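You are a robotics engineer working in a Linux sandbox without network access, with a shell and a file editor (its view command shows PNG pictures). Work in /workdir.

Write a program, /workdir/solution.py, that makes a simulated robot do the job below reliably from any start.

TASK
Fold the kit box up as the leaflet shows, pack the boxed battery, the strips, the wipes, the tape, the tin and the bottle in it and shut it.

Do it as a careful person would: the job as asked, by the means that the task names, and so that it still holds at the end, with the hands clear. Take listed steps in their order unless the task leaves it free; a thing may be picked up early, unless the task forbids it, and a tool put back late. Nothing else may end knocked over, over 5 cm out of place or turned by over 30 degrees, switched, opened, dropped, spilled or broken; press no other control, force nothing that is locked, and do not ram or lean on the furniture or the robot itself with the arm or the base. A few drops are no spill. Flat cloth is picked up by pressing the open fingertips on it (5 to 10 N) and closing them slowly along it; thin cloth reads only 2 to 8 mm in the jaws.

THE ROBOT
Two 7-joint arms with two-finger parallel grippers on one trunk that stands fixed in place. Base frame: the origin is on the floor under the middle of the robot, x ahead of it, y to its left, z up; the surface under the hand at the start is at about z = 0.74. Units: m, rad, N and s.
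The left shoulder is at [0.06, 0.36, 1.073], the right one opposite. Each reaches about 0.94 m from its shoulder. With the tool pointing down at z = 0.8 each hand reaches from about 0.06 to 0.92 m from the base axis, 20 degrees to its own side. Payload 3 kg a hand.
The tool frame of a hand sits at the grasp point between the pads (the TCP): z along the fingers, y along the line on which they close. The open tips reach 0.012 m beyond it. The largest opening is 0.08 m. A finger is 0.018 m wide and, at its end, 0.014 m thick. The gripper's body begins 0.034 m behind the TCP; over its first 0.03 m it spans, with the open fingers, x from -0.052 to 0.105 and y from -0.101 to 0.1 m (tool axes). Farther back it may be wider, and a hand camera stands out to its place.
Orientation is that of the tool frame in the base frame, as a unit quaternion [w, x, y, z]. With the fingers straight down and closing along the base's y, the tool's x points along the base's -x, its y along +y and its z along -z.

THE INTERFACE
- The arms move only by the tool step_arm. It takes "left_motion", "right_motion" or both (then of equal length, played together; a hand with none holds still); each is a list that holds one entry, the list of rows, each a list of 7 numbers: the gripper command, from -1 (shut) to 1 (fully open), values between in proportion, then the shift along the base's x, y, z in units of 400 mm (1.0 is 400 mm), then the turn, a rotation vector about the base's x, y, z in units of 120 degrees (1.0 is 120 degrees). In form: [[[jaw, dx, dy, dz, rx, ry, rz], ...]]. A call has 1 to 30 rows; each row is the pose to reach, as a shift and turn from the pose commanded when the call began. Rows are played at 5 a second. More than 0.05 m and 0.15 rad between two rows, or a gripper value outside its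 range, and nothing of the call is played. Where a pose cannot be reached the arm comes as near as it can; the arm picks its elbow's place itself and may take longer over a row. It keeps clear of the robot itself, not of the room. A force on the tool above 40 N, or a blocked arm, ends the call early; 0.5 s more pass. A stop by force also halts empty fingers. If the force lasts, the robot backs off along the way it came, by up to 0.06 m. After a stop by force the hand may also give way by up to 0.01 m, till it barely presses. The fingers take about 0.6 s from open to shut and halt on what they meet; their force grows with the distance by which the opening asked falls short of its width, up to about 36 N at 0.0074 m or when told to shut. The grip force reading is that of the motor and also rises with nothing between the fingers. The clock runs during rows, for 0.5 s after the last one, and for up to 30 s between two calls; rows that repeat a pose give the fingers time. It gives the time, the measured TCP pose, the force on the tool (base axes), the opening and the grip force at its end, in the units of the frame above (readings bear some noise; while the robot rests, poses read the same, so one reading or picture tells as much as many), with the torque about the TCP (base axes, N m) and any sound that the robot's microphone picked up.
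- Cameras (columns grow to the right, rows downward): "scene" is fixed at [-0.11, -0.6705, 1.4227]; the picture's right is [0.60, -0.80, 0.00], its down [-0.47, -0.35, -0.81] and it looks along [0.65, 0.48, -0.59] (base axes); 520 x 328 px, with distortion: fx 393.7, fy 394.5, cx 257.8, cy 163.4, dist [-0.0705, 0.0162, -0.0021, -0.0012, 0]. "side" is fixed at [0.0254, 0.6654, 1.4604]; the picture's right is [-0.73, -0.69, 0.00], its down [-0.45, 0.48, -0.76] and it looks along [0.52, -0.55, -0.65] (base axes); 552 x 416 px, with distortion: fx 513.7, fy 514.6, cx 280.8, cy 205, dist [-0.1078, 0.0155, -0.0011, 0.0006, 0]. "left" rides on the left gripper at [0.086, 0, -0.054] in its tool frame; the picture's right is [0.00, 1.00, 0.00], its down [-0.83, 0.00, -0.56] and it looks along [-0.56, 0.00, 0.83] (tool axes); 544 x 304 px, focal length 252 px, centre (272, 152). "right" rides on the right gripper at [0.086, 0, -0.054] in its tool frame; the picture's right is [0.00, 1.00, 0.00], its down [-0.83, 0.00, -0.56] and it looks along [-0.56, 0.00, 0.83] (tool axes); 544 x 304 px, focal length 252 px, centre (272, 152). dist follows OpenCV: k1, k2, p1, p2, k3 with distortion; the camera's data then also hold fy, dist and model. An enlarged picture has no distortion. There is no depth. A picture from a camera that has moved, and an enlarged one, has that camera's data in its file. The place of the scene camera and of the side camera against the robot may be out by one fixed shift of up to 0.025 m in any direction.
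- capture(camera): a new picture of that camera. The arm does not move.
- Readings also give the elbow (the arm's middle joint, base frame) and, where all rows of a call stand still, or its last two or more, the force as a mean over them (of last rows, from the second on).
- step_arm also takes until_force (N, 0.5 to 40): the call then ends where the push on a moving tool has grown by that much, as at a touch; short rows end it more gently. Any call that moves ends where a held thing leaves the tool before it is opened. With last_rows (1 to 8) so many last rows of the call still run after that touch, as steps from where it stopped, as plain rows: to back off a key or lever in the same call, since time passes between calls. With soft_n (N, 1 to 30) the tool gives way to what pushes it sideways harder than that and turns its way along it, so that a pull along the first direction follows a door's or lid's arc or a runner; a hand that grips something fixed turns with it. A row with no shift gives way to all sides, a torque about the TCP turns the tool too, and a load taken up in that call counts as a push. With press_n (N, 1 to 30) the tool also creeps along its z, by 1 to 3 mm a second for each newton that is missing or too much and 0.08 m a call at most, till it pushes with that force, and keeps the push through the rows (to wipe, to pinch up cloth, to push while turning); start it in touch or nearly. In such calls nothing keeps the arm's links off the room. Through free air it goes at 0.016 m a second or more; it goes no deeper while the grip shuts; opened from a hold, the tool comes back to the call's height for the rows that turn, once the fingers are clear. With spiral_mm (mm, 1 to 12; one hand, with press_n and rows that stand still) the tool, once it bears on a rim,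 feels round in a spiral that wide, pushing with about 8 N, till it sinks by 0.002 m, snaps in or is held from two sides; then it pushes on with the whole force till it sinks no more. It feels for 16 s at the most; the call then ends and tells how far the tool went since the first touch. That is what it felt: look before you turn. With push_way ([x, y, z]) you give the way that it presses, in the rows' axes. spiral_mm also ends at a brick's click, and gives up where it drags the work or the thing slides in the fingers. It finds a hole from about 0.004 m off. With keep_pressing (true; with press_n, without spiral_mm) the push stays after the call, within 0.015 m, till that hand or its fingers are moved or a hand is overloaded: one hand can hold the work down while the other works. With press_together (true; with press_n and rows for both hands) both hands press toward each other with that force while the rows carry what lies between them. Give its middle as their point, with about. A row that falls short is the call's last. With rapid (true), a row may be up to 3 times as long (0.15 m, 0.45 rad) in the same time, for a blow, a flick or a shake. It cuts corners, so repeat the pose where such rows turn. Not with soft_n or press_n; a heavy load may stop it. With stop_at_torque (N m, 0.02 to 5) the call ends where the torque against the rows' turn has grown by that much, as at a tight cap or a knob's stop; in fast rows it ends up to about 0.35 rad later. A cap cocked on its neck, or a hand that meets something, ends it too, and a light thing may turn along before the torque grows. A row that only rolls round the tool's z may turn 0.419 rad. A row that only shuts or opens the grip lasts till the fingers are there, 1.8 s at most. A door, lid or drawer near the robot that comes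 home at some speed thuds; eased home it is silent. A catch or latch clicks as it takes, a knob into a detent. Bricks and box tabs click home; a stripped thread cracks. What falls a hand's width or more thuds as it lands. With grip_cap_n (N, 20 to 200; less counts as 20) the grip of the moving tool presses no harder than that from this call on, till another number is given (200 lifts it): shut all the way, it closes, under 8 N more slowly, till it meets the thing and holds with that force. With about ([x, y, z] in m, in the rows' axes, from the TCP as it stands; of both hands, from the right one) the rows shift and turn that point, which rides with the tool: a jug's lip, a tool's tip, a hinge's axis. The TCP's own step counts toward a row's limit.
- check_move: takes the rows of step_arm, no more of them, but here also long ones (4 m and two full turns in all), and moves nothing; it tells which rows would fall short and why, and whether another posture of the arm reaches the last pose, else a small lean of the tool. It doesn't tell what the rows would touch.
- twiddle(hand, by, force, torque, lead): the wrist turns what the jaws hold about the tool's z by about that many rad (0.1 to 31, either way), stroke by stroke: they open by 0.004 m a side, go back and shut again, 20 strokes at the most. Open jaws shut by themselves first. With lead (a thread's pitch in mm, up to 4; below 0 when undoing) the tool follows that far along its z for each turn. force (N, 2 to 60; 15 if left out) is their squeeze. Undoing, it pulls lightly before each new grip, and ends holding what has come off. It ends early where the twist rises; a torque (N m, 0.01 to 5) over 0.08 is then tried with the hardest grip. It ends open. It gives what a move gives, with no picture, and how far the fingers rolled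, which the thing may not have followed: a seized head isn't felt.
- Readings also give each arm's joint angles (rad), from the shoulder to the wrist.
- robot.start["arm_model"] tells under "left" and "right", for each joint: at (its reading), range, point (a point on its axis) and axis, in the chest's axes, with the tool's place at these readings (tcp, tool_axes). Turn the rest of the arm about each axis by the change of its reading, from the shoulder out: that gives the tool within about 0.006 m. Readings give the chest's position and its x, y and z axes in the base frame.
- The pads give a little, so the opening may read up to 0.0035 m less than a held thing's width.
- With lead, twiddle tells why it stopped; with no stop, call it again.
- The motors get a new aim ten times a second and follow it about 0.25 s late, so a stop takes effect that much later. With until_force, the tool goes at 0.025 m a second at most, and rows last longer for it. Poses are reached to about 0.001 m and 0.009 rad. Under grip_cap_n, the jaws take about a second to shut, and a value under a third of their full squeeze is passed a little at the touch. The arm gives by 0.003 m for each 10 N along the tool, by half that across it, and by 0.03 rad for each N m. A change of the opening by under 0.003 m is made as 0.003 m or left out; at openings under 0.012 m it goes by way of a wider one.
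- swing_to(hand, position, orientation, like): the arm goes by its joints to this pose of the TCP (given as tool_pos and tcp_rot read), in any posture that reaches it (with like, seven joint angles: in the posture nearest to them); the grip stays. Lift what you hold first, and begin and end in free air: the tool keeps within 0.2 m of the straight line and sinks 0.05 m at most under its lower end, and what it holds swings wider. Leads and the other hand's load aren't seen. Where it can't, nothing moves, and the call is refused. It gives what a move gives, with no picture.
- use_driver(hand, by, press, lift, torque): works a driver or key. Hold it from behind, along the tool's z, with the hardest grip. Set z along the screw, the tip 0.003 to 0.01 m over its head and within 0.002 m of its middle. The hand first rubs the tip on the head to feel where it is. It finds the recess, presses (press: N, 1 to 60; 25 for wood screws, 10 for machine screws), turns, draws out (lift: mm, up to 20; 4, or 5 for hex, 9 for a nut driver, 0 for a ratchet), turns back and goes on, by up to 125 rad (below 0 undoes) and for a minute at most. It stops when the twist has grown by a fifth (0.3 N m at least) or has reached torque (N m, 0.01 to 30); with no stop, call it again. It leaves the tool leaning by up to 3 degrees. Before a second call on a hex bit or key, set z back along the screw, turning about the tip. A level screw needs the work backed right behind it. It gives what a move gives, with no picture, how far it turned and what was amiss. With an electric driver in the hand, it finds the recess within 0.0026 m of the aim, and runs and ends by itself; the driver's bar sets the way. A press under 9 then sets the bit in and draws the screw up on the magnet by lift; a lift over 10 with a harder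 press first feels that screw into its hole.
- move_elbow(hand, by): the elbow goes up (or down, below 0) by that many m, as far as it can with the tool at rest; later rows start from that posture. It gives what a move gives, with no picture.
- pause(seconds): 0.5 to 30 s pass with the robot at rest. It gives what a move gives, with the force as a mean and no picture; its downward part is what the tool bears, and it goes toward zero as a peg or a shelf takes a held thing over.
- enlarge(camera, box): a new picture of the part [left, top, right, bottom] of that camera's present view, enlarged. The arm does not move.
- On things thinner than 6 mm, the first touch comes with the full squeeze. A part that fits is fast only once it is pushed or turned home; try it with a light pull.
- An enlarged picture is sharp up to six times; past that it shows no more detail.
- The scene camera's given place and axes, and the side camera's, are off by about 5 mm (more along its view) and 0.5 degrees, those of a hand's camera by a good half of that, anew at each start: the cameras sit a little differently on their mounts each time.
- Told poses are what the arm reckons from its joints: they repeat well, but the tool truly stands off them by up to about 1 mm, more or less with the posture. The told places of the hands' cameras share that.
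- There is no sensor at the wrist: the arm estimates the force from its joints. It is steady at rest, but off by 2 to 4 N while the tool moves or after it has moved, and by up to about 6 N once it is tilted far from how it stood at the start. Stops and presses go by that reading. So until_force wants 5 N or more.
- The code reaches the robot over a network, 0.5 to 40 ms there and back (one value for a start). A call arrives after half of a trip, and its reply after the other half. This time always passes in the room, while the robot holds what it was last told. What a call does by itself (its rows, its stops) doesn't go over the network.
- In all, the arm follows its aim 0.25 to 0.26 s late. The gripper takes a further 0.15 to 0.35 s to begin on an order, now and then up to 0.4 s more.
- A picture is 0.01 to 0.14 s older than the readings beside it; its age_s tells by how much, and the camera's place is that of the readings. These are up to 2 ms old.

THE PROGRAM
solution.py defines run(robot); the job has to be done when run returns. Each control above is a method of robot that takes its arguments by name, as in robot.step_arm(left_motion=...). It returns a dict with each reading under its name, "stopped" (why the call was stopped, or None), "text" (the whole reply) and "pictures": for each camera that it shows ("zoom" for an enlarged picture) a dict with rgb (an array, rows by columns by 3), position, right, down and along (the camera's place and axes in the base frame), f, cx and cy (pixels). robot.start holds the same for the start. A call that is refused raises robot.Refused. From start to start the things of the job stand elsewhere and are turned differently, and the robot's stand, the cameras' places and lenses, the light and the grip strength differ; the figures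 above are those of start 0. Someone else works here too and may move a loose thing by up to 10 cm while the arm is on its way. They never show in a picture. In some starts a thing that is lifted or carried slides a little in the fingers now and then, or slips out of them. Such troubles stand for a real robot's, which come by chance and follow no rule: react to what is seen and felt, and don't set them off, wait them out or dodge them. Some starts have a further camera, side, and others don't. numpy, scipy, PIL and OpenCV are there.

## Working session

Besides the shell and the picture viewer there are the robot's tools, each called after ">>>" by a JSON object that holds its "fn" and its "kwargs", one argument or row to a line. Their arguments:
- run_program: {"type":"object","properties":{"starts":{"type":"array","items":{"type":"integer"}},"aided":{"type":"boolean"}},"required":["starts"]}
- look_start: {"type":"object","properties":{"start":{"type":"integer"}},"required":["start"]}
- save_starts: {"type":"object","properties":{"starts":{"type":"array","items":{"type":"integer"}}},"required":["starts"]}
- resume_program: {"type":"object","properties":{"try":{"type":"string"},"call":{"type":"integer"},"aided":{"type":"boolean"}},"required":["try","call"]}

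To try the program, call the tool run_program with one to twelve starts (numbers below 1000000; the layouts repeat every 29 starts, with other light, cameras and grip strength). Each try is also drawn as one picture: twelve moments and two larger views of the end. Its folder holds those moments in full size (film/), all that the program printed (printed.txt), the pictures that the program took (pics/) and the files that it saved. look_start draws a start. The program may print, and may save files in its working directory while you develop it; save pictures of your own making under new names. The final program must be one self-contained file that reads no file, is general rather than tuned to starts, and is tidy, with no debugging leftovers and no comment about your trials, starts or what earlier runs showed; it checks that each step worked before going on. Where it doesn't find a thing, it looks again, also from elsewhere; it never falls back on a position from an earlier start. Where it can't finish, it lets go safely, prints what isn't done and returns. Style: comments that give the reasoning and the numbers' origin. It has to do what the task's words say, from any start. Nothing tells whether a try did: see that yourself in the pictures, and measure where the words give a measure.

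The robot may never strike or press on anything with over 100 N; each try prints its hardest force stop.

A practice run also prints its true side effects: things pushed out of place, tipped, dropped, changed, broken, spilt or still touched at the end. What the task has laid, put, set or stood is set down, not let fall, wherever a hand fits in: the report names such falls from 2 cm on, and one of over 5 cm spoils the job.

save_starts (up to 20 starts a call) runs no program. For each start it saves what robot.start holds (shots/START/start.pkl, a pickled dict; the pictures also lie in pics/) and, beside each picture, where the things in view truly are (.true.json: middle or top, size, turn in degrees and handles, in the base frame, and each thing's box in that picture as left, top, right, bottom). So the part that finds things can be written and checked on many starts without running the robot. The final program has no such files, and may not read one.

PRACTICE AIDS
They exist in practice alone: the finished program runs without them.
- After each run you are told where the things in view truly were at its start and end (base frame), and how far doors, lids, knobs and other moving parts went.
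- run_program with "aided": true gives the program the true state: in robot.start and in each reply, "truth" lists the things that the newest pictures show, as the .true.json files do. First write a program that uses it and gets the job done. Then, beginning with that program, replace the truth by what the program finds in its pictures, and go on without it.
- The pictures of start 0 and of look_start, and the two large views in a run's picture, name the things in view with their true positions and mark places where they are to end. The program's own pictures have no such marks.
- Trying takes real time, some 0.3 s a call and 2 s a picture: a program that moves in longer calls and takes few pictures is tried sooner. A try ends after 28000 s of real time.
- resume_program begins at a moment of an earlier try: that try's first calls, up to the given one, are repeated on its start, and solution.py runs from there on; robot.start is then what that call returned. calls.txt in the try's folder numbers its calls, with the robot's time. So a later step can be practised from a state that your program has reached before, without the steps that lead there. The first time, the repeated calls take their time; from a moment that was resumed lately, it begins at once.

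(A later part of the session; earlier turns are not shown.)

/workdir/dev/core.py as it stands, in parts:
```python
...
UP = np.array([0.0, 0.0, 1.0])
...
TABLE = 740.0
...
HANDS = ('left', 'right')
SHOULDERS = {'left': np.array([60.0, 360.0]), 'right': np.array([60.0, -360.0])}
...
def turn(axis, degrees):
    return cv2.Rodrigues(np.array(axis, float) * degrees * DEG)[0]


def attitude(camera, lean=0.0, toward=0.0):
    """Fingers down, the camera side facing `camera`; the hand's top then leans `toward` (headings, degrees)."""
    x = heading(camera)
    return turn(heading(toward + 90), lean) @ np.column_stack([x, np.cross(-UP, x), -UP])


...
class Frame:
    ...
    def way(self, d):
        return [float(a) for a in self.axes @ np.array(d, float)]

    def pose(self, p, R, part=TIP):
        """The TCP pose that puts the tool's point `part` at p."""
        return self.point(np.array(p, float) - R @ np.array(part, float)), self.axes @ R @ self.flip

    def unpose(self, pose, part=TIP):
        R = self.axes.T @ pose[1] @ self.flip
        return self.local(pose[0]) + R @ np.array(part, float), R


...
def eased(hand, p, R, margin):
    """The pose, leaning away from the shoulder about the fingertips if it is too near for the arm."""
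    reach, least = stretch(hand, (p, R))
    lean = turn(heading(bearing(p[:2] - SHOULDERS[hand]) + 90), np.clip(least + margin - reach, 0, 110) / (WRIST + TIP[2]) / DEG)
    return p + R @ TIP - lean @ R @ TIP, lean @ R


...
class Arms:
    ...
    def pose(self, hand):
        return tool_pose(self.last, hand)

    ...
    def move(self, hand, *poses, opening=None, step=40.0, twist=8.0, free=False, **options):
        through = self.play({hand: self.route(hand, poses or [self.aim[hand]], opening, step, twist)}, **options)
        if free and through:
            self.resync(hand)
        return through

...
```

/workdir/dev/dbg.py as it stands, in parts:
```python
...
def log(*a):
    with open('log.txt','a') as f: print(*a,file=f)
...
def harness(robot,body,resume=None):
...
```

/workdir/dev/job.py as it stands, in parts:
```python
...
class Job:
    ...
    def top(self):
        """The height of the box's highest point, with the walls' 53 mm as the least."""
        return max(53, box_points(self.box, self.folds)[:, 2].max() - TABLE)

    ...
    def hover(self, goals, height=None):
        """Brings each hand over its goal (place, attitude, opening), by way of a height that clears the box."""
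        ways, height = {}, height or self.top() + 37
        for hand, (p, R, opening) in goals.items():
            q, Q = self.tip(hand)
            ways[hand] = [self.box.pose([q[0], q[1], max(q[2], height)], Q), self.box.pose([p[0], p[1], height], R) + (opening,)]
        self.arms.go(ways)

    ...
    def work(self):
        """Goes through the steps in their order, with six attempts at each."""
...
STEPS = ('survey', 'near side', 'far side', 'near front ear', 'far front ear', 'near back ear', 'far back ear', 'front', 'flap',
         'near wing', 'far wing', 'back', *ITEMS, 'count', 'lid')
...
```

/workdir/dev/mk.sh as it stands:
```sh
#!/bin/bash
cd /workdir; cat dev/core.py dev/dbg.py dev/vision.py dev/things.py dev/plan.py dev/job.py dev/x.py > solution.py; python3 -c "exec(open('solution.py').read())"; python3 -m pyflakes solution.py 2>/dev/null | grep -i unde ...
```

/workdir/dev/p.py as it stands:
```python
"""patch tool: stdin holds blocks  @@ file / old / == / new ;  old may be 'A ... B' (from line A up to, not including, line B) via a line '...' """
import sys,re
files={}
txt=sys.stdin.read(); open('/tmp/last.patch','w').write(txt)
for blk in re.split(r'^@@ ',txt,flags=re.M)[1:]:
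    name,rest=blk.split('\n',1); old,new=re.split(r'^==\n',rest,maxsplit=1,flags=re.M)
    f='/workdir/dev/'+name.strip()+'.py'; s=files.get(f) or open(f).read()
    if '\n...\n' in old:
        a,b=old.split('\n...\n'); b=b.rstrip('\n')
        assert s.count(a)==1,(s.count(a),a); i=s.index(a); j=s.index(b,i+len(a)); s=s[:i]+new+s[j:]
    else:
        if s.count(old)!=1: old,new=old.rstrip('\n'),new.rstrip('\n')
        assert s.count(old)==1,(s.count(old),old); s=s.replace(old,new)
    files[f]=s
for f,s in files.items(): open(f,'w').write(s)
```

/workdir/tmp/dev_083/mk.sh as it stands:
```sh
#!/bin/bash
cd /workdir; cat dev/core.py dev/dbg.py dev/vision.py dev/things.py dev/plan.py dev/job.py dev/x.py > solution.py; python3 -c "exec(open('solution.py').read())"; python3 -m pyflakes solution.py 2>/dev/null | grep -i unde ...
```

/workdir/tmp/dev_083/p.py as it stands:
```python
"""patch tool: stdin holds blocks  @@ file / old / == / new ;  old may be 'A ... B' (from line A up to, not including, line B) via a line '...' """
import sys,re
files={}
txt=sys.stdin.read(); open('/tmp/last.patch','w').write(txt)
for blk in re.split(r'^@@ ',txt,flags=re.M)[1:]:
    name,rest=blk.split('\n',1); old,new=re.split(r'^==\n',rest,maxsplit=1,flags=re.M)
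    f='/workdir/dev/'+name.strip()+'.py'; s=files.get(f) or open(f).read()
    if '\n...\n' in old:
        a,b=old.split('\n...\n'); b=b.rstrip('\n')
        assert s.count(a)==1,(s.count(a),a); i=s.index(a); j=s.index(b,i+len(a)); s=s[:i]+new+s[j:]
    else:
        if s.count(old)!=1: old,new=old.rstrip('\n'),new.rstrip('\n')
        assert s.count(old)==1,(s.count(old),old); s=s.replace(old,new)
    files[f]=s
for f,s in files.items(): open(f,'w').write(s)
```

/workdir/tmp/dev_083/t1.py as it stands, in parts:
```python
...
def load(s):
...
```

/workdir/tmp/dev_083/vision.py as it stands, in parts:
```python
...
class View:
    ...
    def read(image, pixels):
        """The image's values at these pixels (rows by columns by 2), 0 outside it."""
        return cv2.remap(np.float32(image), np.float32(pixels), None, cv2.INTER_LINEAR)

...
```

```bash
cd /workdir; cat > dev/j2.py <<'E'
import pickle,numpy as np,glob,re,sys
for d in sorted(sum([glob.glob(f'/workdir/runs/{r}_start*') for r in sys.argv[1:]],[])):
    try: log=open(d+'/log.txt').read(); st=pickle.load(open(d+'/states.pkl','rb'))
    except Exception: continue
    ns=[int(x) for x in re.findall(r'#(\d+) slid down',log)]
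    for n in ns[:1]:
        job=st[n]['job']; B=job['B']; box=job['box'][2]
        J=lambda k: np.round(st[k]['arms']['last'][B+'_joint angles'],1).tolist() if k in st else None
        f=lambda k:' '.join(f'{x:4.1f}' for x in J(k)) if J(k) else ''
        print(d.split('/')[-1][:3],d.split('start')[-1].rjust(4),box['origin'][:2].round().astype(int).tolist(),round(box['yaw']),B[0],'|',f(n-8),'|',f(n-7),'|',f(n-2),'|',f(n+3))
E
python3 dev/j2.py 080 083 085 086
```

```text
080  310 [505, 49] 181 r |  0.3 -0.3  0.2  2.5  0.1  1.1  0.3 |  0.7 -0.1 -0.7  2.5  0.8  0.9 -2.2 |  0.7  0.4 -0.7  2.4  1.3  1.0 -2.6 |  0.9  0.6 -0.4  2.2  1.6  0.8 -2.5
080  311 [558, 115] 189 r |  0.1  0.0  0.3  2.2  0.1  1.2  0.3 | -0.1  0.2  0.2  2.1  0.8  1.0 -2.1 | -0.1  0.5  0.2  2.1  0.9  0.8 -2.3 |  0.2  0.8  0.4  1.9  0.9  0.5 -2.1
080  312 [500, 145] 179 r | -0.2 -0.2  0.8  2.4  0.3  1.1  0.4 |  0.2 -0.1  0.0  2.5  1.0  0.8 -2.1 |  0.2  0.3  0.1  2.4  1.3  0.7 -2.5 |  0.4  0.6  0.3  2.1  1.5  0.4 -2.4
080  313 [469, 27] 186 r | -0.5 -0.5  0.8  2.6  0.4  1.2 -0.1 | -0.2 -0.0  0.1  2.4  0.8  1.1 -2.3 | -0.1  0.3  0.1  2.4  1.0  0.8 -2.5 |  0.1  0.5  0.4  2.3  1.3  0.5 -2.5
080  314 [511, 50] 181 r |  0.4 -0.3  0.0  2.5  0.1  1.1  0.4 |  1.0 -0.1 -1.0  2.5  0.8  0.9 -2.2 |  0.9  0.5 -0.9  2.4  1.4  1.1 -2.6 |  1.1  0.7 -0.7  2.2  1.7  0.9 -2.4
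080  315 [476, 0] 189 r | -0.1 -0.4  0.4  2.5  0.2  1.1 -0.0 |  0.1  0.0 -0.2  2.3  0.8  1.1 -2.3 |  0.1  0.4 -0.2  2.3  1.0  1.0 -2.6 |  0.3  0.5  0.1  2.3  1.3  0.7 -2.5
080  316 [492, 34] 184 r | -0.5 -0.4  0.8  2.5  0.4  1.2  0.0 | -0.2 -0.0  0.1  2.4  0.8  1.0 -2.2 | -0.2  0.3  0.1  2.4  1.0  0.8 -2.5 |  0.1  0.6  0.4  2.2  1.3  0.5 -2.4
080  317 [454, 20] 186 r |  0.5 -0.4 -0.2  2.6  0.0  1.1  0.3 |  1.3 -0.6 -1.4  2.5  0.1  0.8 -1.8 |  1.8 -0.7 -2.0  2.5  0.0  0.5 -1.9 |  2.5 -0.9 -2.2  2.5  0.2  0.1 -1.7
080  318 [519, 63] 179 r | -0.1 -0.3  0.5  2.5  0.2  1.1  0.3 |  0.2 -0.1 -0.2  2.5  0.9  0.9 -2.2 |  0.2  0.3 -0.2  2.4  1.2  0.8 -2.6 |  0.4  0.6  0.1  2.2  1.5  0.6 -2.4
080  354 [426, 120] 174 r | -0.2 -0.7  0.9  2.6  0.7  1.3  0.3 |  0.2 -0.4  0.0  2.9  1.1  0.8 -2.1 |  0.3  0.1  0.0  2.8  1.6  0.6 -2.7 |  0.5  0.5  0.2  2.3  2.0  0.4 -2.6
080  356 [505, 39] 180 r | -0.3 -0.4  0.7  2.5  0.3  1.2  0.1 |  0.1 -0.1 -0.1  2.5  0.9  1.0 -2.2 |  0.1  0.3 -0.1  2.4  1.2  0.8 -2.6 |  0.3  0.5  0.2  2.2  1.4  0.5 -2.5
080  364 [515, 61] 181 r | -0.2 -0.3  0.6  2.5  0.3  1.1  0.3 |  0.2 -0.0 -0.2  2.4  0.9  1.0 -2.2 |  0.2  0.3 -0.1  2.4  1.2  0.8 -2.5 |  0.4  0.6  0.1  2.2  1.4  0.5 -2.4
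083 1101 [512, -27] 184 r |  0.5 -0.3 -0.3  2.5 -0.1  1.1  0.2 |  1.5 -0.4 -1.7  2.4  0.3  0.9 -2.0 |  1.9 -0.7 -2.2  2.3  0.1  0.6 -2.0 |  2.8 -0.6 -2.4  2.3 -0.8  0.6  1.0
083 1104 [478, -24] 189 r |  0.5 -0.4 -0.3  2.6 -0.1  1.1  0.2 |  1.5 -0.5 -1.6  2.4  0.2  1.0 -2.0 |  1.9 -0.7 -2.1  2.4  0.0  0.7 -2.0 |  2.8 -0.5 -2.4  2.3 -0.9  0.6  1.0
083 1105 [541, 108] 179 r |  0.6 -0.1 -0.1  2.3  0.1  1.1  0.5 |  0.9  0.0 -0.8  2.4  1.0  0.9 -2.1 |  0.8  0.4 -0.7  2.3  1.4  1.0 -2.5 |  1.4  0.8 -0.8  1.9  0.8  0.8  0.2
083 1107 [462, -23] 186 r |  0.6 -0.4 -0.3  2.6 -0.1  1.1  0.2 |  1.3 -0.7 -1.5  2.5 -0.0  0.9 -1.7 |  1.7 -0.8 -2.0  2.5 -0.2  0.6 -1.8 |  2.8 -0.5 -2.4  2.4 -0.9  0.5  1.1
083 1110 [502, 47] 181 r | -0.1 -0.3  0.5  2.5  0.3  1.1  0.2 |  0.3 -0.1 -0.3  2.5  0.9  1.0 -2.2 |  0.2  0.3 -0.2  2.4  1.2  0.8 -2.6 |  1.2  0.6 -0.5  2.2  0.5  0.5  0.3
083 1111 [531, -37] 178 r |  0.5 -0.3 -0.3  2.5 -0.0  1.1  0.3 |  1.3 -0.6 -1.5  2.5  0.1  0.8 -1.8 |  1.8 -0.8 -2.1  2.4 -0.0  0.5 -1.9 |  2.9 -0.6 -2.5  2.3 -0.8  0.6  1.1
083 1112 [483, 83] 179 r |  0.6 -0.3 -0.1  2.5  0.1  1.1  0.5 |  1.4 -0.6 -1.3  2.7  0.2  0.6 -1.6 |  1.9 -0.7 -2.0  2.6  0.2  0.3 -1.8 |  2.9 -0.8 -2.2  2.1 -1.1  0.8  1.4
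085 1113 [478, 121] 179 r |  1.1 -0.3 -0.4  2.5  0.0  1.1  0.7 |  1.5 -0.9 -1.4  2.7 -0.3  0.5 -1.2 |  2.0 -0.9 -2.1  2.6 -0.4  0.1 -1.4 |  2.9 -1.0 -2.1  2.1 -1.2  1.0  1.5
085 1114 [461, 117] 176 r |  0.7 -0.3 -0.0  2.6  0.1  1.1  0.6 |  1.3 -0.7 -1.2  2.8  0.0  0.5 -1.4 |  2.0 -0.8 -2.1  2.7  0.0  0.0 -1.7 |  2.7 -1.2 -1.9  2.1 -1.3  1.1  1.6
085 1115 [540, 99] 183 r |  0.2 -0.1  0.3  2.3  0.1  1.1  0.3 |  0.2  0.1 -0.2  2.3  0.9  1.0 -2.2 |  0.2  0.5 -0.1  2.2  1.2  0.8 -2.6 |  1.2  0.7 -0.5  2.0  0.5  0.6  0.3
085 1116 [523, -3] 187 r |  0.5 -0.2 -0.3  2.4 -0.0  1.1  0.2 |  0.9  0.3 -1.1  2.2  0.9  1.3 -2.4 |  0.7  0.7 -0.8  2.1  1.3  1.3 -2.7 |  1.5  0.8 -0.9  2.2  1.0  0.7 -0.2
085 1117 [472, -12] 186 r |  0.0 -0.4  0.3  2.6  0.2  1.1  0.1 |  0.4 -0.0 -0.6  2.4  0.8  1.1 -2.3 |  0.4  0.4 -0.5  2.4  1.1  1.0 -2.7 |  1.3  0.5 -0.7  2.4  0.6  0.4  0.0
085 1118 [509, 49] 180 r |  0.6 -0.3 -0.1  2.5  0.1  1.1  0.4 |  1.4 -0.4 -1.4  2.5  0.4  0.7 -1.9 |  2.1 -0.7 -2.2  2.5  0.3  0.4 -2.0 |  2.9 -0.8 -2.3  2.1 -1.0  0.8  1.3
085 1120 [463, 45] 179 r |  0.5 -0.4 -0.1  2.6  0.1  1.1  0.5 |  1.2 -0.7 -1.3  2.7  0.0  0.7 -1.6 |  1.8 -0.7 -1.9  2.7  0.0  0.3 -1.8 |  2.8 -0.7 -2.3  2.3 -1.0  0.7  1.4
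085 1121 [519, 47] 181 r | -0.3 -0.3  0.7  2.5  0.3  1.1  0.2 |  0.0 -0.0 -0.1  2.4  0.8  1.0 -2.2 |  0.0  0.4 -0.0  2.3  1.1  0.8 -2.6 |  0.8  0.5 -0.2  2.3  0.7  0.4 -0.1
085 1122 [508, 54] 180 r | -0.0 -0.3  0.4  2.5  0.2  1.1  0.3 |  0.4 -0.1 -0.4  2.5  0.9  0.9 -2.2 |  0.3  0.3 -0.3  2.4  1.2  0.9 -2.5 |  1.2  0.6 -0.5  2.2  0.5  0.5  0.3
085 1124 [502, 144] 180 r |  0.3 -0.2  0.3  2.4  0.2  1.1  0.5 |  0.6 -0.1 -0.4  2.5  1.0  0.8 -2.1 |  0.6  0.3 -0.3  2.4  1.4  0.8 -2.5 |  1.4  0.7 -0.6  2.0  0.6  0.7  0.4
086 1125 [472, 22] 189 r | -0.0 -0.3  0.4  2.5  0.2  1.1  0.1 |  0.3  0.0 -0.3  2.4  0.8  1.1 -2.3 |  0.2  0.3 -0.3  2.3  1.0  1.0 -2.6 |  1.2  0.5 -0.5  2.3  0.5  0.5  0.1
086 1126 [508, 48] 182 r |  0.6 -0.3 -0.2  2.5  0.0  1.1  0.4 |  1.4 -0.4 -1.4  2.5  0.4  0.8 -1.9 |  2.0 -0.6 -2.1  2.5  0.3  0.4 -2.0 |  2.9 -0.8 -2.3  2.2 -1.0  0.8  1.2
086 1127 [469, 20] 191 r |  0.5 -0.3 -0.2  2.5 -0.0  1.1  0.2 |  1.2  0.2 -1.3  2.3  0.9  1.3 -2.4 |  0.8  0.7 -0.9  2.2  1.3  1.3 -2.8 |  1.7  0.8 -1.0  2.3  1.1  0.7 -0.3
086 1128 [495, 108] 184 r |  0.7 -0.2 -0.2  2.4  0.1  1.1  0.4 |  1.4 -0.1 -1.3  2.4  0.9  0.9 -2.1 |  1.0  0.6 -0.9  2.3  1.5  1.2 -2.6 |  1.7  0.9 -0.9  2.0  1.0  0.8  0.0
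086 1129 [520, 23] 177 r |  0.6 -0.3 -0.2  2.5  0.0  1.1  0.4 |  1.4 -0.6 -1.4  2.6  0.2  0.7 -1.7 |  1.8 -0.7 -2.0  2.6  0.1  0.4 -1.8 |  2.9 -0.7 -2.3  2.2 -0.9  0.7  1.2
086 1130 [518, 59] 182 r |  0.8 -0.2 -0.3  2.4  0.0  1.1  0.4 |  1.6 -0.5 -1.5  2.5  0.3  0.7 -1.8 |  2.0 -0.7 -2.1  2.4  0.2  0.4 -1.9 |  2.9 -0.8 -2.2  2.1 -1.0  0.8  1.2
086 1131 [437, 92] 183 r |  0.6 -0.4  0.0  2.6  0.1  1.1  0.5 |  1.3 -0.6 -1.3  2.7  0.1  0.7 -1.7 |  2.0 -0.8 -2.1  2.6  0.1  0.2 -1.9 |  2.9 -0.8 -2.2  2.2 -1.1  0.8  1.4
086 1132 [510, 23] 189 r |  0.7 -0.2 -0.4  2.4 -0.0  1.1  0.2 |  1.0  0.3 -1.2  2.2  1.0  1.3 -2.4 |  0.8  0.7 -0.9  2.2  1.3  1.3 -2.7 |  1.6  0.9 -1.0  2.1  1.0  0.8 -0.3
086 1134 [562, 94] 174 r |  0.6 -0.1 -0.1  2.4  0.1  1.1  0.5 |  1.3 -0.1 -1.2  2.5  0.9  0.8 -2.0 |  1.1  0.5 -0.9  2.4  1.6  1.1 -2.5 |  1.5  0.9 -0.9  1.9  0.9  0.9  0.2
086 1135 [618, -23] 0 l | -0.2 -0.0  0.5  2.2  0.1  1.1  0.3 | -0.3  0.2  0.3  2.1  0.8  1.0 -2.1 | -0.3  0.5  0.3  2.1  0.8  0.8 -2.3 |  0.8  0.7 -0.4  1.9  0.3  0.6  0.3
086 1137 [424, 108] 174 r |  0.9 -0.5 -0.2  2.7  0.1  1.1  0.8 |  1.2 -1.0 -1.3  3.0 -0.4  0.5 -1.1 |  1.9 -0.8 -2.2  2.9 -0.5 -0.1 -1.4 |  2.9 -1.1 -1.9  2.3  1.4 -0.6 -0.9
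```

```bash
cd /workdir; cp -r dev tmp/dev_086; python3 dev/p.py <<'E'
@@ core
    def unwind(self, hand):
...
    def pause(self, seconds):
==
    def swing(self, hand, pose, swivel=0.0):
        """By the joints to this pose, in the posture that has the third joint near `swivel` (rad), if there is such a way."""
        x, y, z, w = Rotation.from_matrix(pose[1]).as_quat().tolist()
        joints = self.last[hand + '_joint angles']
        with contextlib.suppress(self.robot.Refused):
            self.last = self.robot.swing_to(hand=hand, position=(pose[0] / 1000).tolist(), orientation=[w, x, y, z],
                                            like=[0.6 - swivel, -0.3, swivel, joints[3], swivel / 2, 1.0, 0.6 - swivel / 2])
            log('   swung', hand, np.round(joints, 1), np.round(self.last[hand + '_joint angles'], 1))  # DEV
            self.aim[hand] = self.pose(hand)

    def unwind(self, hand, swivel=0.0, slack=0.7):
        """Near the trunk the shoulder's first and third joints wind up against each other, which costs reach later."""
        if abs(self.last[hand + '_joint angles'][2] - swivel) > slack:
            self.swing(hand, self.pose(hand), swivel)

@@ job
        p, Q = self.box.unpose(way[0])
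        self.hover({F: ((0, -110), R, 0), B: (p + [0, 30, 0], Q, 0)}, max(220, self.top() + 30))
==
        p, Q = self.box.unpose(way[0])
        # B's elbow has to pass over its shoulder. Going round it instead would wind the first joint up to its end.
        if not getattr(self, 'skip', 0) or self.attempt:  # DEV
            arms.unwind(B, 0.6, 0.25)  # DEV
        #F arms.unwind(B, 0.6, 0.25)
        self.hover({F: ((0, -110), R, 0), B: (p + [0, 30, 0], Q, 0)}, max(220, self.top() + 30))
@@ job
                arms.move(hand, *[(p + UP * 30 * k, turn(UP, back * k) @ R) for k in (1 / 3, 1)], step=8, free=True, may_stop=True)
==
                arms.move(hand, *[(p + UP * 30 * k, turn(UP, back * k) @ R) for k in (1 / 3, 1)], step=8, free=True, may_stop=True)
        for hand in HANDS:
            # With its first joint at the end (2.86 rad), an arm rises as far as it can and then swings clear by its joints.
            if abs(arms.last[hand + '_joint angles'][0]) > 2.75:
                p, R = arms.aim[hand]
                with contextlib.suppress(Upset):
                    arms.move(hand, (np.r_[p[:2], max(p[2], TABLE + 300)], R), step=20)
                arms.swing(hand, (np.r_[SHOULDERS[hand] * (1, 0.7) + (380, 0), TABLE + 330], attitude(180)))
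E
cat > dev/x.py <<'E'
def body(j):
    j.skip=1; j.done=j.done[:STEPS.index('lid')]
    j.work()
    log('END',j.done[-1])
def run(robot): harness(robot,body,('086_start1137',598))
E
bash dev/mk.sh; sed -n 594,602p runs/086_start1137/calls.txt | cut -c1-120; grep -n "aided" runs/086_start1137/printed.txt | head -2
```

```text
10:46:58
594 1070.5 s step_arm
595 1073.9 s step_arm
596 1075.8 s step_arm
597 1075.9 s capture
598 1075.9 s capture
599 1082.9 s step_arm
600 1082.9 s capture
601 1082.9 s capture
602 1085.8 s step_arm
```

>>> {"fn": "resume_program", "kwargs": {
  "try": "086_start1137",
  "call": 598,
  "aided": true
}}

```text
start 1137: the program ran to its end; ended at 1319 s after 123 calls; force stops 0; side effects: none; picture: runs/087_start1137/film.png
truly, at the start (base frame, m): kit box middle [0.385, 0.058, 0.741], turned -173.0 degrees; boxed battery middle [0.395, 0.381, 0.748], turned 59.0 degrees; kit box inside top [0.385, 0.056, 0.743], turned -173.0 degrees; strips middle [0.531, -0.32, 0.748], turned -177.0 degrees; wipes middle [0.555, 0.391, 0.749], turned -144.0 degrees; tape middle [0.284, -0.386, 0.75], turned -44.0 degrees; tin middle [0.615, 0.3, 0.749], turned -176.0 degrees; bottle middle [0.575, -0.405, 0.749], turned -44.0 degrees; kit box left front ear middle [0.502, 0.187, 0.741], turned to -0.0 degrees (shut 90.0, open 0.0); kit box lid flap middle [0.422, -0.268, 0.741], turned to 0.0 degrees (shut 90.0, open 0.0); kit box left lid wing middle [0.531, -0.153, 0.741], turned to 0.0 degrees (shut 90.0, open 0.0); kit box lid middle [0.41, -0.164, 0.741], turned to 0.0 degrees (shut 90.0, open 0.0); box leaflet middle [0.721, -0.104, 0.873], turned -97.0 degrees; kit box inner wall middle [0.365, 0.227, 0.741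], turned to -0.0 degrees (shut 90.0, open 0.0); kit box wall top middle [0.368, 0.2, 0.741], turned to -0.0 degrees (shut 90.0, open 0.0); kit box front wall middle [0.371, 0.171, 0.741], turned to -0.0 degrees (shut 90.0, open 0.0)
truly, at the end (base frame, m): kit box middle [0.469, 0.025, 0.741], turned 180.0 degrees; boxed battery middle [0.509, 0.049, 0.751], turned 1.0 degrees; kit box inside top [0.469, 0.023, 0.743], turned 180.0 degrees; strips middle [0.475, -0.018, 0.751], turned -90.0 degrees; wipes middle [0.42, 0.017, 0.752], turned -180.0 degrees; tape middle [0.415, 0.07, 0.753], turned 45.0 degrees; tin middle [0.414, -0.032, 0.752], turned 94.0 degrees; bottle middle [0.53, -0.015, 0.752], turned 92.0 degrees; kit box wall top middle [0.469, 0.111, 0.792], turned to 87.2 degrees (shut 90.0, open 0.0); kit box right front ear middle [0.391, 0.111, 0.767], turned to 89.6 degrees (shut 90.0, open 0.0); kit box lid flap middle [0.469, 0.103, 0.772], turned to 87.8 degrees (shut 90.0, open 0.0); kit box right lid wing middle [0.368, 0.021, 0.773], turned to 95.0 degrees (shut 90.0, open 0.0); kit box front wall middle [0.469, 0.114, 0.767], turned to 89.4 degrees (shut 90.0, open 0.0); kit box inner wall middle [0.469, 0.107, 0.767], turned to 91.9 degrees (shut 90.0, open 0.0); kit box lid middle [0.469, 0.018, 0.792], turned to 91.8 degrees (shut 90.0, open 0.0); kit box right side middle [0.362, 0.025, 0.767], turned to 89.3 degrees (shut 90.0, open 0.0)
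truly, parts that move: kit box left front ear turns from 90 (shut) to 0 (open) degrees: -0 at the start, -23.5 to 150 on the way, 89.6 at the end; kit box lid flap turns from 90 (shut) to 0 (open) degrees: 0 at the start, 0 to 126.7 on the way, 87.8 at the end; kit box left lid wing turns from 90 (shut) to 0 (open) degrees: 0 at the start, 0 to 160.2 on the way, 94.2 at the end; kit box lid turns from 90 (shut) to 0 (open) degrees: 0 at the start, -0.1 to 91.8 on the way, 91.8 at the end; kit box inner wall turns from 90 (shut) to 0 (open) degrees: -0 at the start, -3 to 108.7 on the way, 91.9 at the end; kit box wall top turns from 90 (shut) to 0 (open) degrees: -0 at the start, -0.3 to 97.6 on the way, 87.2 at the end; kit box front wall turns from 90 (shut) to 0 (open) degrees: -0 at the start, -0.6 to 91.2 on the way, 89.4 at the end; kit box right lid wing turns from 90 (shut) to 0 (open) degrees: 0 at the start, 0 to 161.8 on the way, 95 at the end
```

```bash
cd /workdir; cut -c1-220 runs/087_start1137/log.txt
```

```text
==== lid #598 t=1076
plan [424. 107.] 174 [] -8.9
#601 check share 0.78 +-1.0 moved [-0.3, -1.0],-0.1 err [-0.0, -0.0],0.1
#606 slid down: t=1100 r(-12.6,108.1,34.2) F(1,1,-0) op0.0 l(0.7,-97.6,38.0) F(-3,0,1) op0.0 top=88 front=89 back=78 inner=91 LBe=93 RFe=90 LFe=90 lid=7
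#608 upright: t=1102 r(-13.0,98.9,35.5) F(1,4,-0) op0.0 l(0.7,-98.0,38.1) F(-3,-3,1) op0.0 back=86 lid=5
#610 turned: t=1108 r(9.0,102.1,36.0) F(2,4,2) op0.0 l(0.8,-97.4,38.2) F(-1,-3,0) op0.0 off(-3,-0,1d,tilt0) back=91 RBe=95
   #612 right hand out of reach, approached as far as the arm can: row 2 (row 2: joint 1, 6 at its end (1 is at the shoulder); short by 0.002 m and 0.087 rad)
!!!! UPSET Upset('out of reach') ['shut', 'move', 'play']
==== lid #612 t=1109
   #615 right hand out of reach, approached as far as the arm can: row 9 (row 9: joint 5, 6 at its end (1 is at the shoulder); short by 0.008 m and 0.0 rad)
   swung right [ 2.8 -0.5 -1.9  2.   2.9 -0.6 -2.1] [ 0.3 -0.5 -0.1  2.5 -0.   1.1  0.3]
#621 inspect share 0.97 +-0.5 moved [-2.0, -3.8],-0.4 err [0.6, 0.5],-0.3 back=42 lid=13/13
lid slope 171.0 0.27
plan [380.  12.] 180 [] 0.3
#625 check share 0.94 +-0.5 moved [0.8, -1.0],0.1 err [1.3, -0.5],-0.1
#627 pinched: t=1139 r(108.7,-14.8,32.6) F(0,-1,-0) op2.5 off(-0,1,-1d,tilt4) Rs=89 back=41 Rwing=95
#629 slid: t=1144 r(108.9,-14.8,32.3) F(1,-1,0) op2.5 off(0,0,0d,tilt3) 
   swung left [-0.  -0.7  0.7  2.7  0.6  1.3  0.3] [ 0.7 -0.5  0.1  2.7  0.2  1.1  0.6]
#636 inspect share 0.98 +-0.5 moved [0.7, 2.1],-0.5 err [0.6, 1.1],-0.1 
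plan [379.  10.] 180 [] -9.7
   swung right [ 0.3 -0.8  0.2  2.9  0.2  1.2  0.4] [ 0.3 -0.8  0.2  2.9  0.2  1.2  0.4]
#640 check share 0.78 +-0.7 moved [-1.2, 0.8],-0.2 err [-0.6, 1.9],-0.3
#645 slid down: t=1178 r(-11.9,115.7,31.6) F(2,0,2) op0.0 l(-0.2,-97.5,38.6) F(-2,2,1) op0.0 back=69 lid=17
#647 upright: t=1180 r(-12.5,97.2,36.1) F(1,4,-1) op0.0 l(-0.3,-98.1,38.7) F(-2,-1,1) op0.0 back=89 lid=16
#649 turned: t=1186 r(8.7,102.6,36.4) F(1,1,1) op0.0 l(-0.2,-97.8,38.8) F(-2,0,1) op0.0 back=91
   #651 right hand out of reach, approached as far as the arm can: row 8 (row 8: joint 1, 6 at its end (1 is at the shoulder); short by 0.003 m and 0.087 rad)
!!!! UPSET Upset('out of reach') ['shut', 'move', 'play']
==== lid #651 t=1188
   #654 right hand out of reach, approached as far as the arm can: row 5 (row 5: joint 1, 5, 6 at its end (1 is at the shoulder); short by 0.007 m and 0.0 rad)
   swung right [ 2.8 -0.4 -2.1  2.2  2.8 -0.6 -2.2] [ 0.3 -0.5 -0.1  2.5 -0.   1.1  0.3]
#660 inspect share 0.89 +-0.5 moved [-1.4, 0.6],0.7 err [0.0, 1.5],0.0 back=36 lid=38/24
lid slope 171.5 0.25
plan [468.  24.] 180 [] 0.9
#664 check share 0.89 +-0.5 moved [0.9, -2.0],-0.0 err [0.9, -0.5],-0.0
#666 pinched: t=1218 r(109.9,-14.5,31.0) F(2,-0,-0) op2.5 off(1,0,0d,tilt4) back=45
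#667 slid: t=1223 r(109.0,-14.8,31.8) F(1,0,-2) op2.5 off(-0,1,0d,tilt3) 
#673 inspect share 0.75 +-0.5 moved [0.5, 1.9],-0.4 err [0.5, 0.9],-0.0 lid=38/23
#673 inspect share 0.75 +-0.5 moved [0.5, 1.9],-0.4 err [0.5, 0.9],-0.0 lid=38/23
!!!! UPSET Upset('the box is not seen as it should be') ['make_room', 'inspect']
==== lid #673 t=1232
#680 inspect share 0.96 +-0.5 moved [0.8, 2.0],-0.3 err [0.8, 1.0],0.1 front=88/89 flap=70/74 back=43 lid=24/23
lid slope 171.0 0.24
plan [467.  22.] 180 [] -9.1
   swung right [ 0.3 -0.4  0.1  2.6  0.1  1.1  0.3] [-0.  -0.5  0.4  2.6  0.3  1.2  0.2]
#684 check share 0.60 +-0.8 moved [-1.4, -1.2],-0.3 err [-0.6, -0.3],-0.2
#689 slid down: t=1258 r(-12.5,125.3,27.1) F(2,1,0) op0.3 l(0.5,-97.6,38.1) F(-1,-1,-0) op0.0 back=58 lid=28
#691 upright: t=1260 r(-11.5,98.8,36.3) F(-0,4,-1) op0.3 l(0.2,-97.9,38.2) F(-1,-2,0) op0.0 back=88
#693 turned: t=1267 r(9.2,102.3,35.7) F(1,3,-1) op0.0 l(0.2,-98.1,38.2) F(-0,-3,-0) op0.0 back=91
#695 palm: t=1270 r(8.9,104.5,38.2) F(0,3,2) op0.0 l(0.2,-98.0,38.2) F(-1,-3,-0) op0.0 flap=74
#699 tucked: t=1277 l(0.5,-84.1,58.4) F(-2,0,2) op0.0 r(8.7,104.7,37.4) F(-0,1,0) op0.3 off(-0,-2,1d,tilt0) flap=106
#701 follow: t=1279 r(9.1,106.3,41.0) F(-2,0,2) op0.3 l(0.5,-84.4,57.2) F(-1,-1,0) op0.0 off(-0,-2,1d,tilt0) flap=108
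#704 off flap: t=1282 l(0.3,-54.6,102.3) F(0,-0,2) op0.0 r(9.0,106.3,39.2) F(-0,-2,1) op0.3 off(-0,-2,1d,tilt0) flap=96 lid=80
#706 pressed: t=1287 l(0.2,-58.4,56.5) F(-1,2,3) op0.0 r(9.1,106.5,38.7) F(0,-1,-1) op0.3 off(-0,-2,1d,tilt0) flap=90 lid=90
   swung left [ 2.6  0.7 -2.1  2.5  0.7  1.3  0. ] [ 0.6 -0.3 -0.   2.5  0.1  1.1  0.5]
   swung right [ 1.5 -0.8 -1.   2.6 -0.5  1.3  0.9] [ 0.5 -0.4 -0.1  2.7  0.1  1.1  0.4]
#721 inspect share 0.98 +-0.4 moved [0.3, -0.9],0.5 err [0.7, 0.8],-0.1 lid=90/92
lid slope 179.0 0.98
END lid
```

View /workdir/runs/087_start1137/film.png

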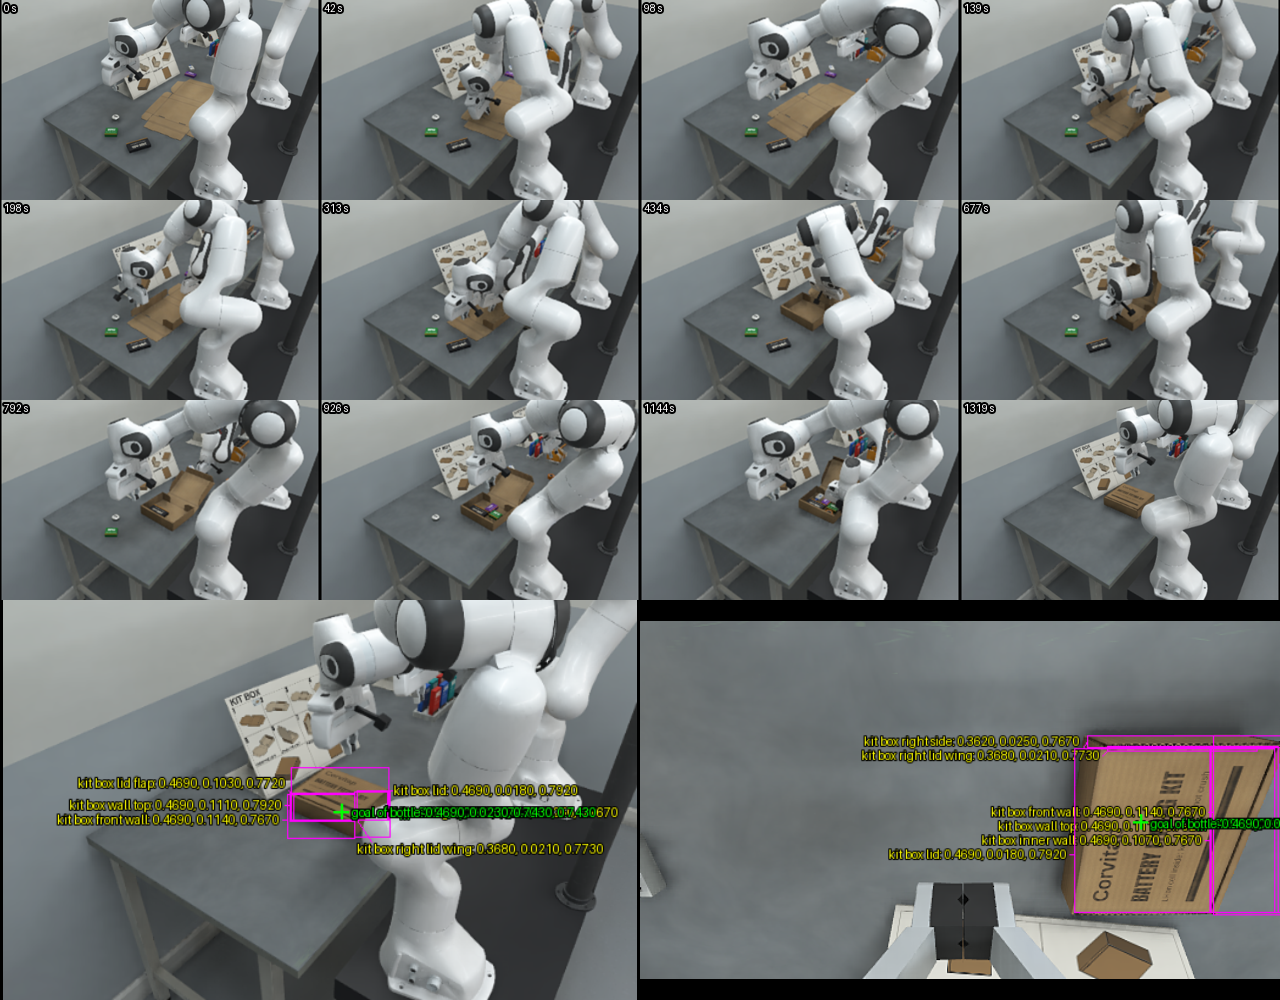

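```bash
cd /workdir; cat > dev/j3.py <<'E'
import pickle,numpy as np,glob,re,sys
from scipy.spatial.transform import Rotation as Ro
from scipy.optimize import least_squares
M=pickle.load(open('/workdir/shots/6/start.pkl','rb'))['arm_model']
def fk(h,q):
    m=M[h]; R=np.eye(3); t=np.zeros(3)
    for a,p,d in zip(m['axis'],m['point'],np.array(q)-m['at']):
        r=Ro.from_rotvec(np.array(a)*d).as_matrix(); t=t+R@(p-r@p); R=R@r
    return (R@m['tcp']+t+[0,0,1.0729])*1000, R@np.array(m['tool_axes']).T
def ik(h,p,R,like):
    f=lambda q:np.r_[(fk(h,q)[0]-p),300*Ro.from_matrix(fk(h,q)[1]@R.T).as_rotvec(),0.5*(q-like)]
    lo,hi=np.array(M[h]['range']).T
    return least_squares(f,np.clip(like,lo+.01,hi-.01),bounds=(lo,hi)).x
for d in sorted(sum([glob.glob(f'/workdir/runs/{r}_start*') for r in sys.argv[1:]],[])):
    try: log=open(d+'/log.txt').read(); st=pickle.load(open(d+'/states.pkl','rb'))
    except Exception: continue
    for n in [int(x) for x in re.findall(r'#(\d+) slid down',log)][:1]:
        B=st[n]['job']['B']; q0=np.array(st[n-8]['arms']['last'][B+'_joint angles']); p,R=st[n-7]['arms']['aim'][B]; p=p+[0,0,40]
        q1=ik(B,p,R,np.array([0,0,0,2.5,0.9,1.0,-2.2]))
        P=np.array([fk(B,q0+(q1-q0)*k)[0] for k in np.linspace(0,1,11)]); L=np.linspace(P[0],P[-1],11)
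        print(d[-4:],st[n]['job']['box'][2]['origin'][:2].round(),q1.round(1),'miss',np.linalg.norm(P[-1]-p).round(),'dev',(P-L)[5].round(),'low',(P[:,2].min()-740).round())
E
python3 dev/j3.py 085 086
```

```text
1113 [478. 121.] [ 0.1 -0.3  0.1  2.6  0.9  0.9 -2. ] miss 0.0 dev [-8. 14.  1.] low 269.0
1114 [461. 117.] [ 0.1 -0.4  0.1  2.7  1.   0.9 -2. ] miss 0.0 dev [-6. 14. -3.] low 268.0
1115 [540.  99.] [ 0.   0.   0.   2.3  0.8  1.1 -2.1] miss 0.0 dev [-6. 13. -4.] low 267.0
1116 [523.  -3.] [-0.1  0.1 -0.1  2.2  0.7  1.2 -2.2] miss 0.0 dev [-7.  9. -3.] low 267.0
1117 [472. -12.] [-0.1 -0.1 -0.1  2.4  0.7  1.2 -2.2] miss 0.0 dev [-5. 16.  0.] low 269.0
1118 [509.  49.] [-0.  -0.1 -0.   2.4  0.8  1.1 -2.1] miss 0.0 dev [-6. 12. -5.] low 266.0
1120 [463.  45.] [-0.  -0.3 -0.   2.6  0.8  1.  -2.1] miss 0.0 dev [-7. 13. -4.] low 266.0
1121 [519.  47.] [-0.  -0.1 -0.   2.4  0.8  1.1 -2.1] miss 0.0 dev [-1. 16.  7.] low 269.0
1122 [508.  54.] [-0.  -0.1  0.   2.5  0.9  1.  -2.1] miss 0.0 dev [-4. 14. -0.] low 269.0
1124 [502. 144.] [ 0.1 -0.1  0.1  2.5  0.9  0.9 -2. ] miss 0.0 dev [-6. 14. -3.] low 268.0
1125 [472.  22.] [-0.  -0.1 -0.   2.3  0.7  1.2 -2.2] miss 0.0 dev [-6. 16.  1.] low 269.0
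1126 [508.  48.] [-0.  -0.1 -0.   2.4  0.8  1.1 -2.1] miss 0.0 dev [-8. 12. -4.] low 266.0
1127 [469.  20.] [-0.1 -0.  -0.1  2.3  0.7  1.2 -2.3] miss 0.0 dev [-8. 10. -3.] low 267.0
1128 [495. 108.] [ 0.  -0.1  0.1  2.4  0.9  1.  -2.1] miss 0.0 dev [-8. 12. -4.] low 266.0
1129 [520.  23.] [-0.  -0.2 -0.   2.5  0.8  1.  -2.1] miss 0.0 dev [-7. 13. -4.] low 267.0
1130 [518.  59.] [-0.  -0.1 -0.   2.4  0.8  1.1 -2.1] miss 0.0 dev [-8. 11. -3.] low 267.0
1131 [437.  92.] [ 0.  -0.3  0.   2.6  0.9  1.  -2.1] miss 0.0 dev [-6. 12. -4.] low 266.0
1132 [510.  23.] [-0.   0.1 -0.   2.2  0.7  1.2 -2.2] miss 0.0 dev [-9.  8. -3.] low 267.0
1134 [562.  94.] [ 0.  -0.1  0.1  2.5  0.9  0.9 -2. ] miss 0.0 dev [-6. 15. -3.] low 267.0
1135 [618. -23.] [-0.   0.2 -0.   2.1  0.8  1.1 -2.1] miss 0.0 dev [ -6. -13.  -2.] low 268.0
1137 [424. 108.] [ 0.  -0.6  0.1  2.9  1.   0.9 -2. ] miss 0.0 dev [-7. 13.  0.] low 269.0
```

```bash
cd /workdir; python3 dev/p.py <<'E'
@@ core
    def swing(self, hand, pose, swivel=0.0):
...
    def pause(self, seconds):
==
    def swing(self, hand, pose, like=(0.6, -0.3, 0, 2.5, 0, 1.0, 0.6)):
        """By the joints to this pose, in the posture nearest to `like` (rad; as given, the elbow is up), if there is such a way."""
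        x, y, z, w = Rotation.from_matrix(pose[1]).as_quat().tolist()
        joints = self.last[hand + '_joint angles']  # DEV
        with contextlib.suppress(self.robot.Refused):
            self.last = self.robot.swing_to(hand=hand, position=(pose[0] / 1000).tolist(), orientation=[w, x, y, z], like=list(like))
            log('   swung', hand, np.round(joints, 1), np.round(self.last[hand + '_joint angles'], 1))  # DEV
            self.aim[hand] = self.pose(hand)

    def unwind(self, hand):
        """Near the trunk the shoulder's first and third joints wind up against each other, which costs reach later."""
        if abs(self.last[hand + '_joint angles'][2]) > 0.7:
            self.swing(hand, self.pose(hand))

@@ job
        # B's elbow has to pass over its shoulder. Going round it instead would wind the first joint up to its end.
...
        self.hover({F: ((0, -110), R, 0), B: (p + [0, 30, 0], Q, 0)}, max(220, self.top() + 30))
==
        # B's elbow has to pass over its shoulder. Left to itself it may go round, which winds the first joint up to its end.
        arms.swing(B, eased(B, *self.box.pose([0, p[1] + 30, max(260, self.top() + 40)], Q), 20), (0, 0, 0, 2.5, 0.9, 1.0, -2.2))
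E
python3 - <<'E'
import pickle,numpy as np,glob,re,collections
lo=np.array([-2.86,-1.73,-2.86,0.10,-2.86,-0.576,-3.65]); hi=np.array([2.86,1.73,2.86,3.04,2.86,3.12,2.08])
res=collections.defaultdict(list)
for d in sorted(glob.glob('runs/08[0356]_start*')):
    try: log=open(d+'/log.txt').read(); st=pickle.load(open(d+'/states.pkl','rb'))
    except Exception: continue
    marks=[(int(n),s) for s,n in re.findall(r'==== (.*?) #(\d+)',log)]
    worst={}
    for n,s in st.items():
        step=[x for k,x in marks if k<n][-1:] or ['']
        for h in('left','right'):
            q=np.array(s['arms']['last'][h+'_joint angles']); m=np.minimum(q-lo,hi-q)
            for j in (0,1,2,4,5,6):
                k=(step[0],j+1)
                if m[j]<worst.get(k,(9,))[0]: worst[k]=(m[j],d[-4:],h[0])
    for k,v in worst.items():
        if v[0]<0.25: res[k].append(f'{v[1]}{v[2]}:{v[0]:.2f}')
for k,v in sorted(res.items()): print(k,len(v),' '.join(v[:9]))
E
```

```text
('back', 1) 3 1102r:0.09 1114r:0.01 1137r:0.07
('battery', 7) 1 1102l:0.23
('bottle', 1) 1 1104r:0.14
('bottle', 7) 3 1114l:0.19 1116l:0.21 1132r:0.24
('lid', 1) 26 t314l:0.19 t316l:0.11 t317r:0.00 t356l:0.16 t364l:0.18 1101l:-0.01 1104r:-0.00 1107l:-0.00 1111r:0.00
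('lid', 5) 1 1137r:-0.00
('lid', 6) 1 1137r:0.00
('near back ear', 7) 6 t315r:0.02 1104r:0.01 1116r:0.20 1127r:0.01 1132r:0.00 1133r:0.01
('near front ear', 7) 11 t312l:0.10 t354l:0.23 t364l:-0.00 1108l:0.20 1112l:0.21 1113l:0.16 1114l:0.19 1124l:0.11 1129l:0.08
('strips', 1) 1 1102r:0.00
('strips', 5) 1 1107r:0.20
('strips', 7) 2 1105l:0.24 1118r:0.01
('tape', 1) 1 1105l:0.01
('tape', 3) 1 1105l:0.16
('tape', 7) 3 1105l:0.00 1108r:0.12 1116r:0.06
('tin', 1) 3 t315l:0.00 1104l:0.00 1112l:0.14
('tin', 7) 4 1102l:0.01 1110l:0.11 1112l:0.18 1126r:0.24
('wipes', 1) 3 1102l:0.03 1104l:0.14 1105l:0.01
('wipes', 3) 1 1105l:0.21
('wipes', 7) 4 1102l:0.00 1105l:0.00 1123l:0.08 1130l:0.09
```

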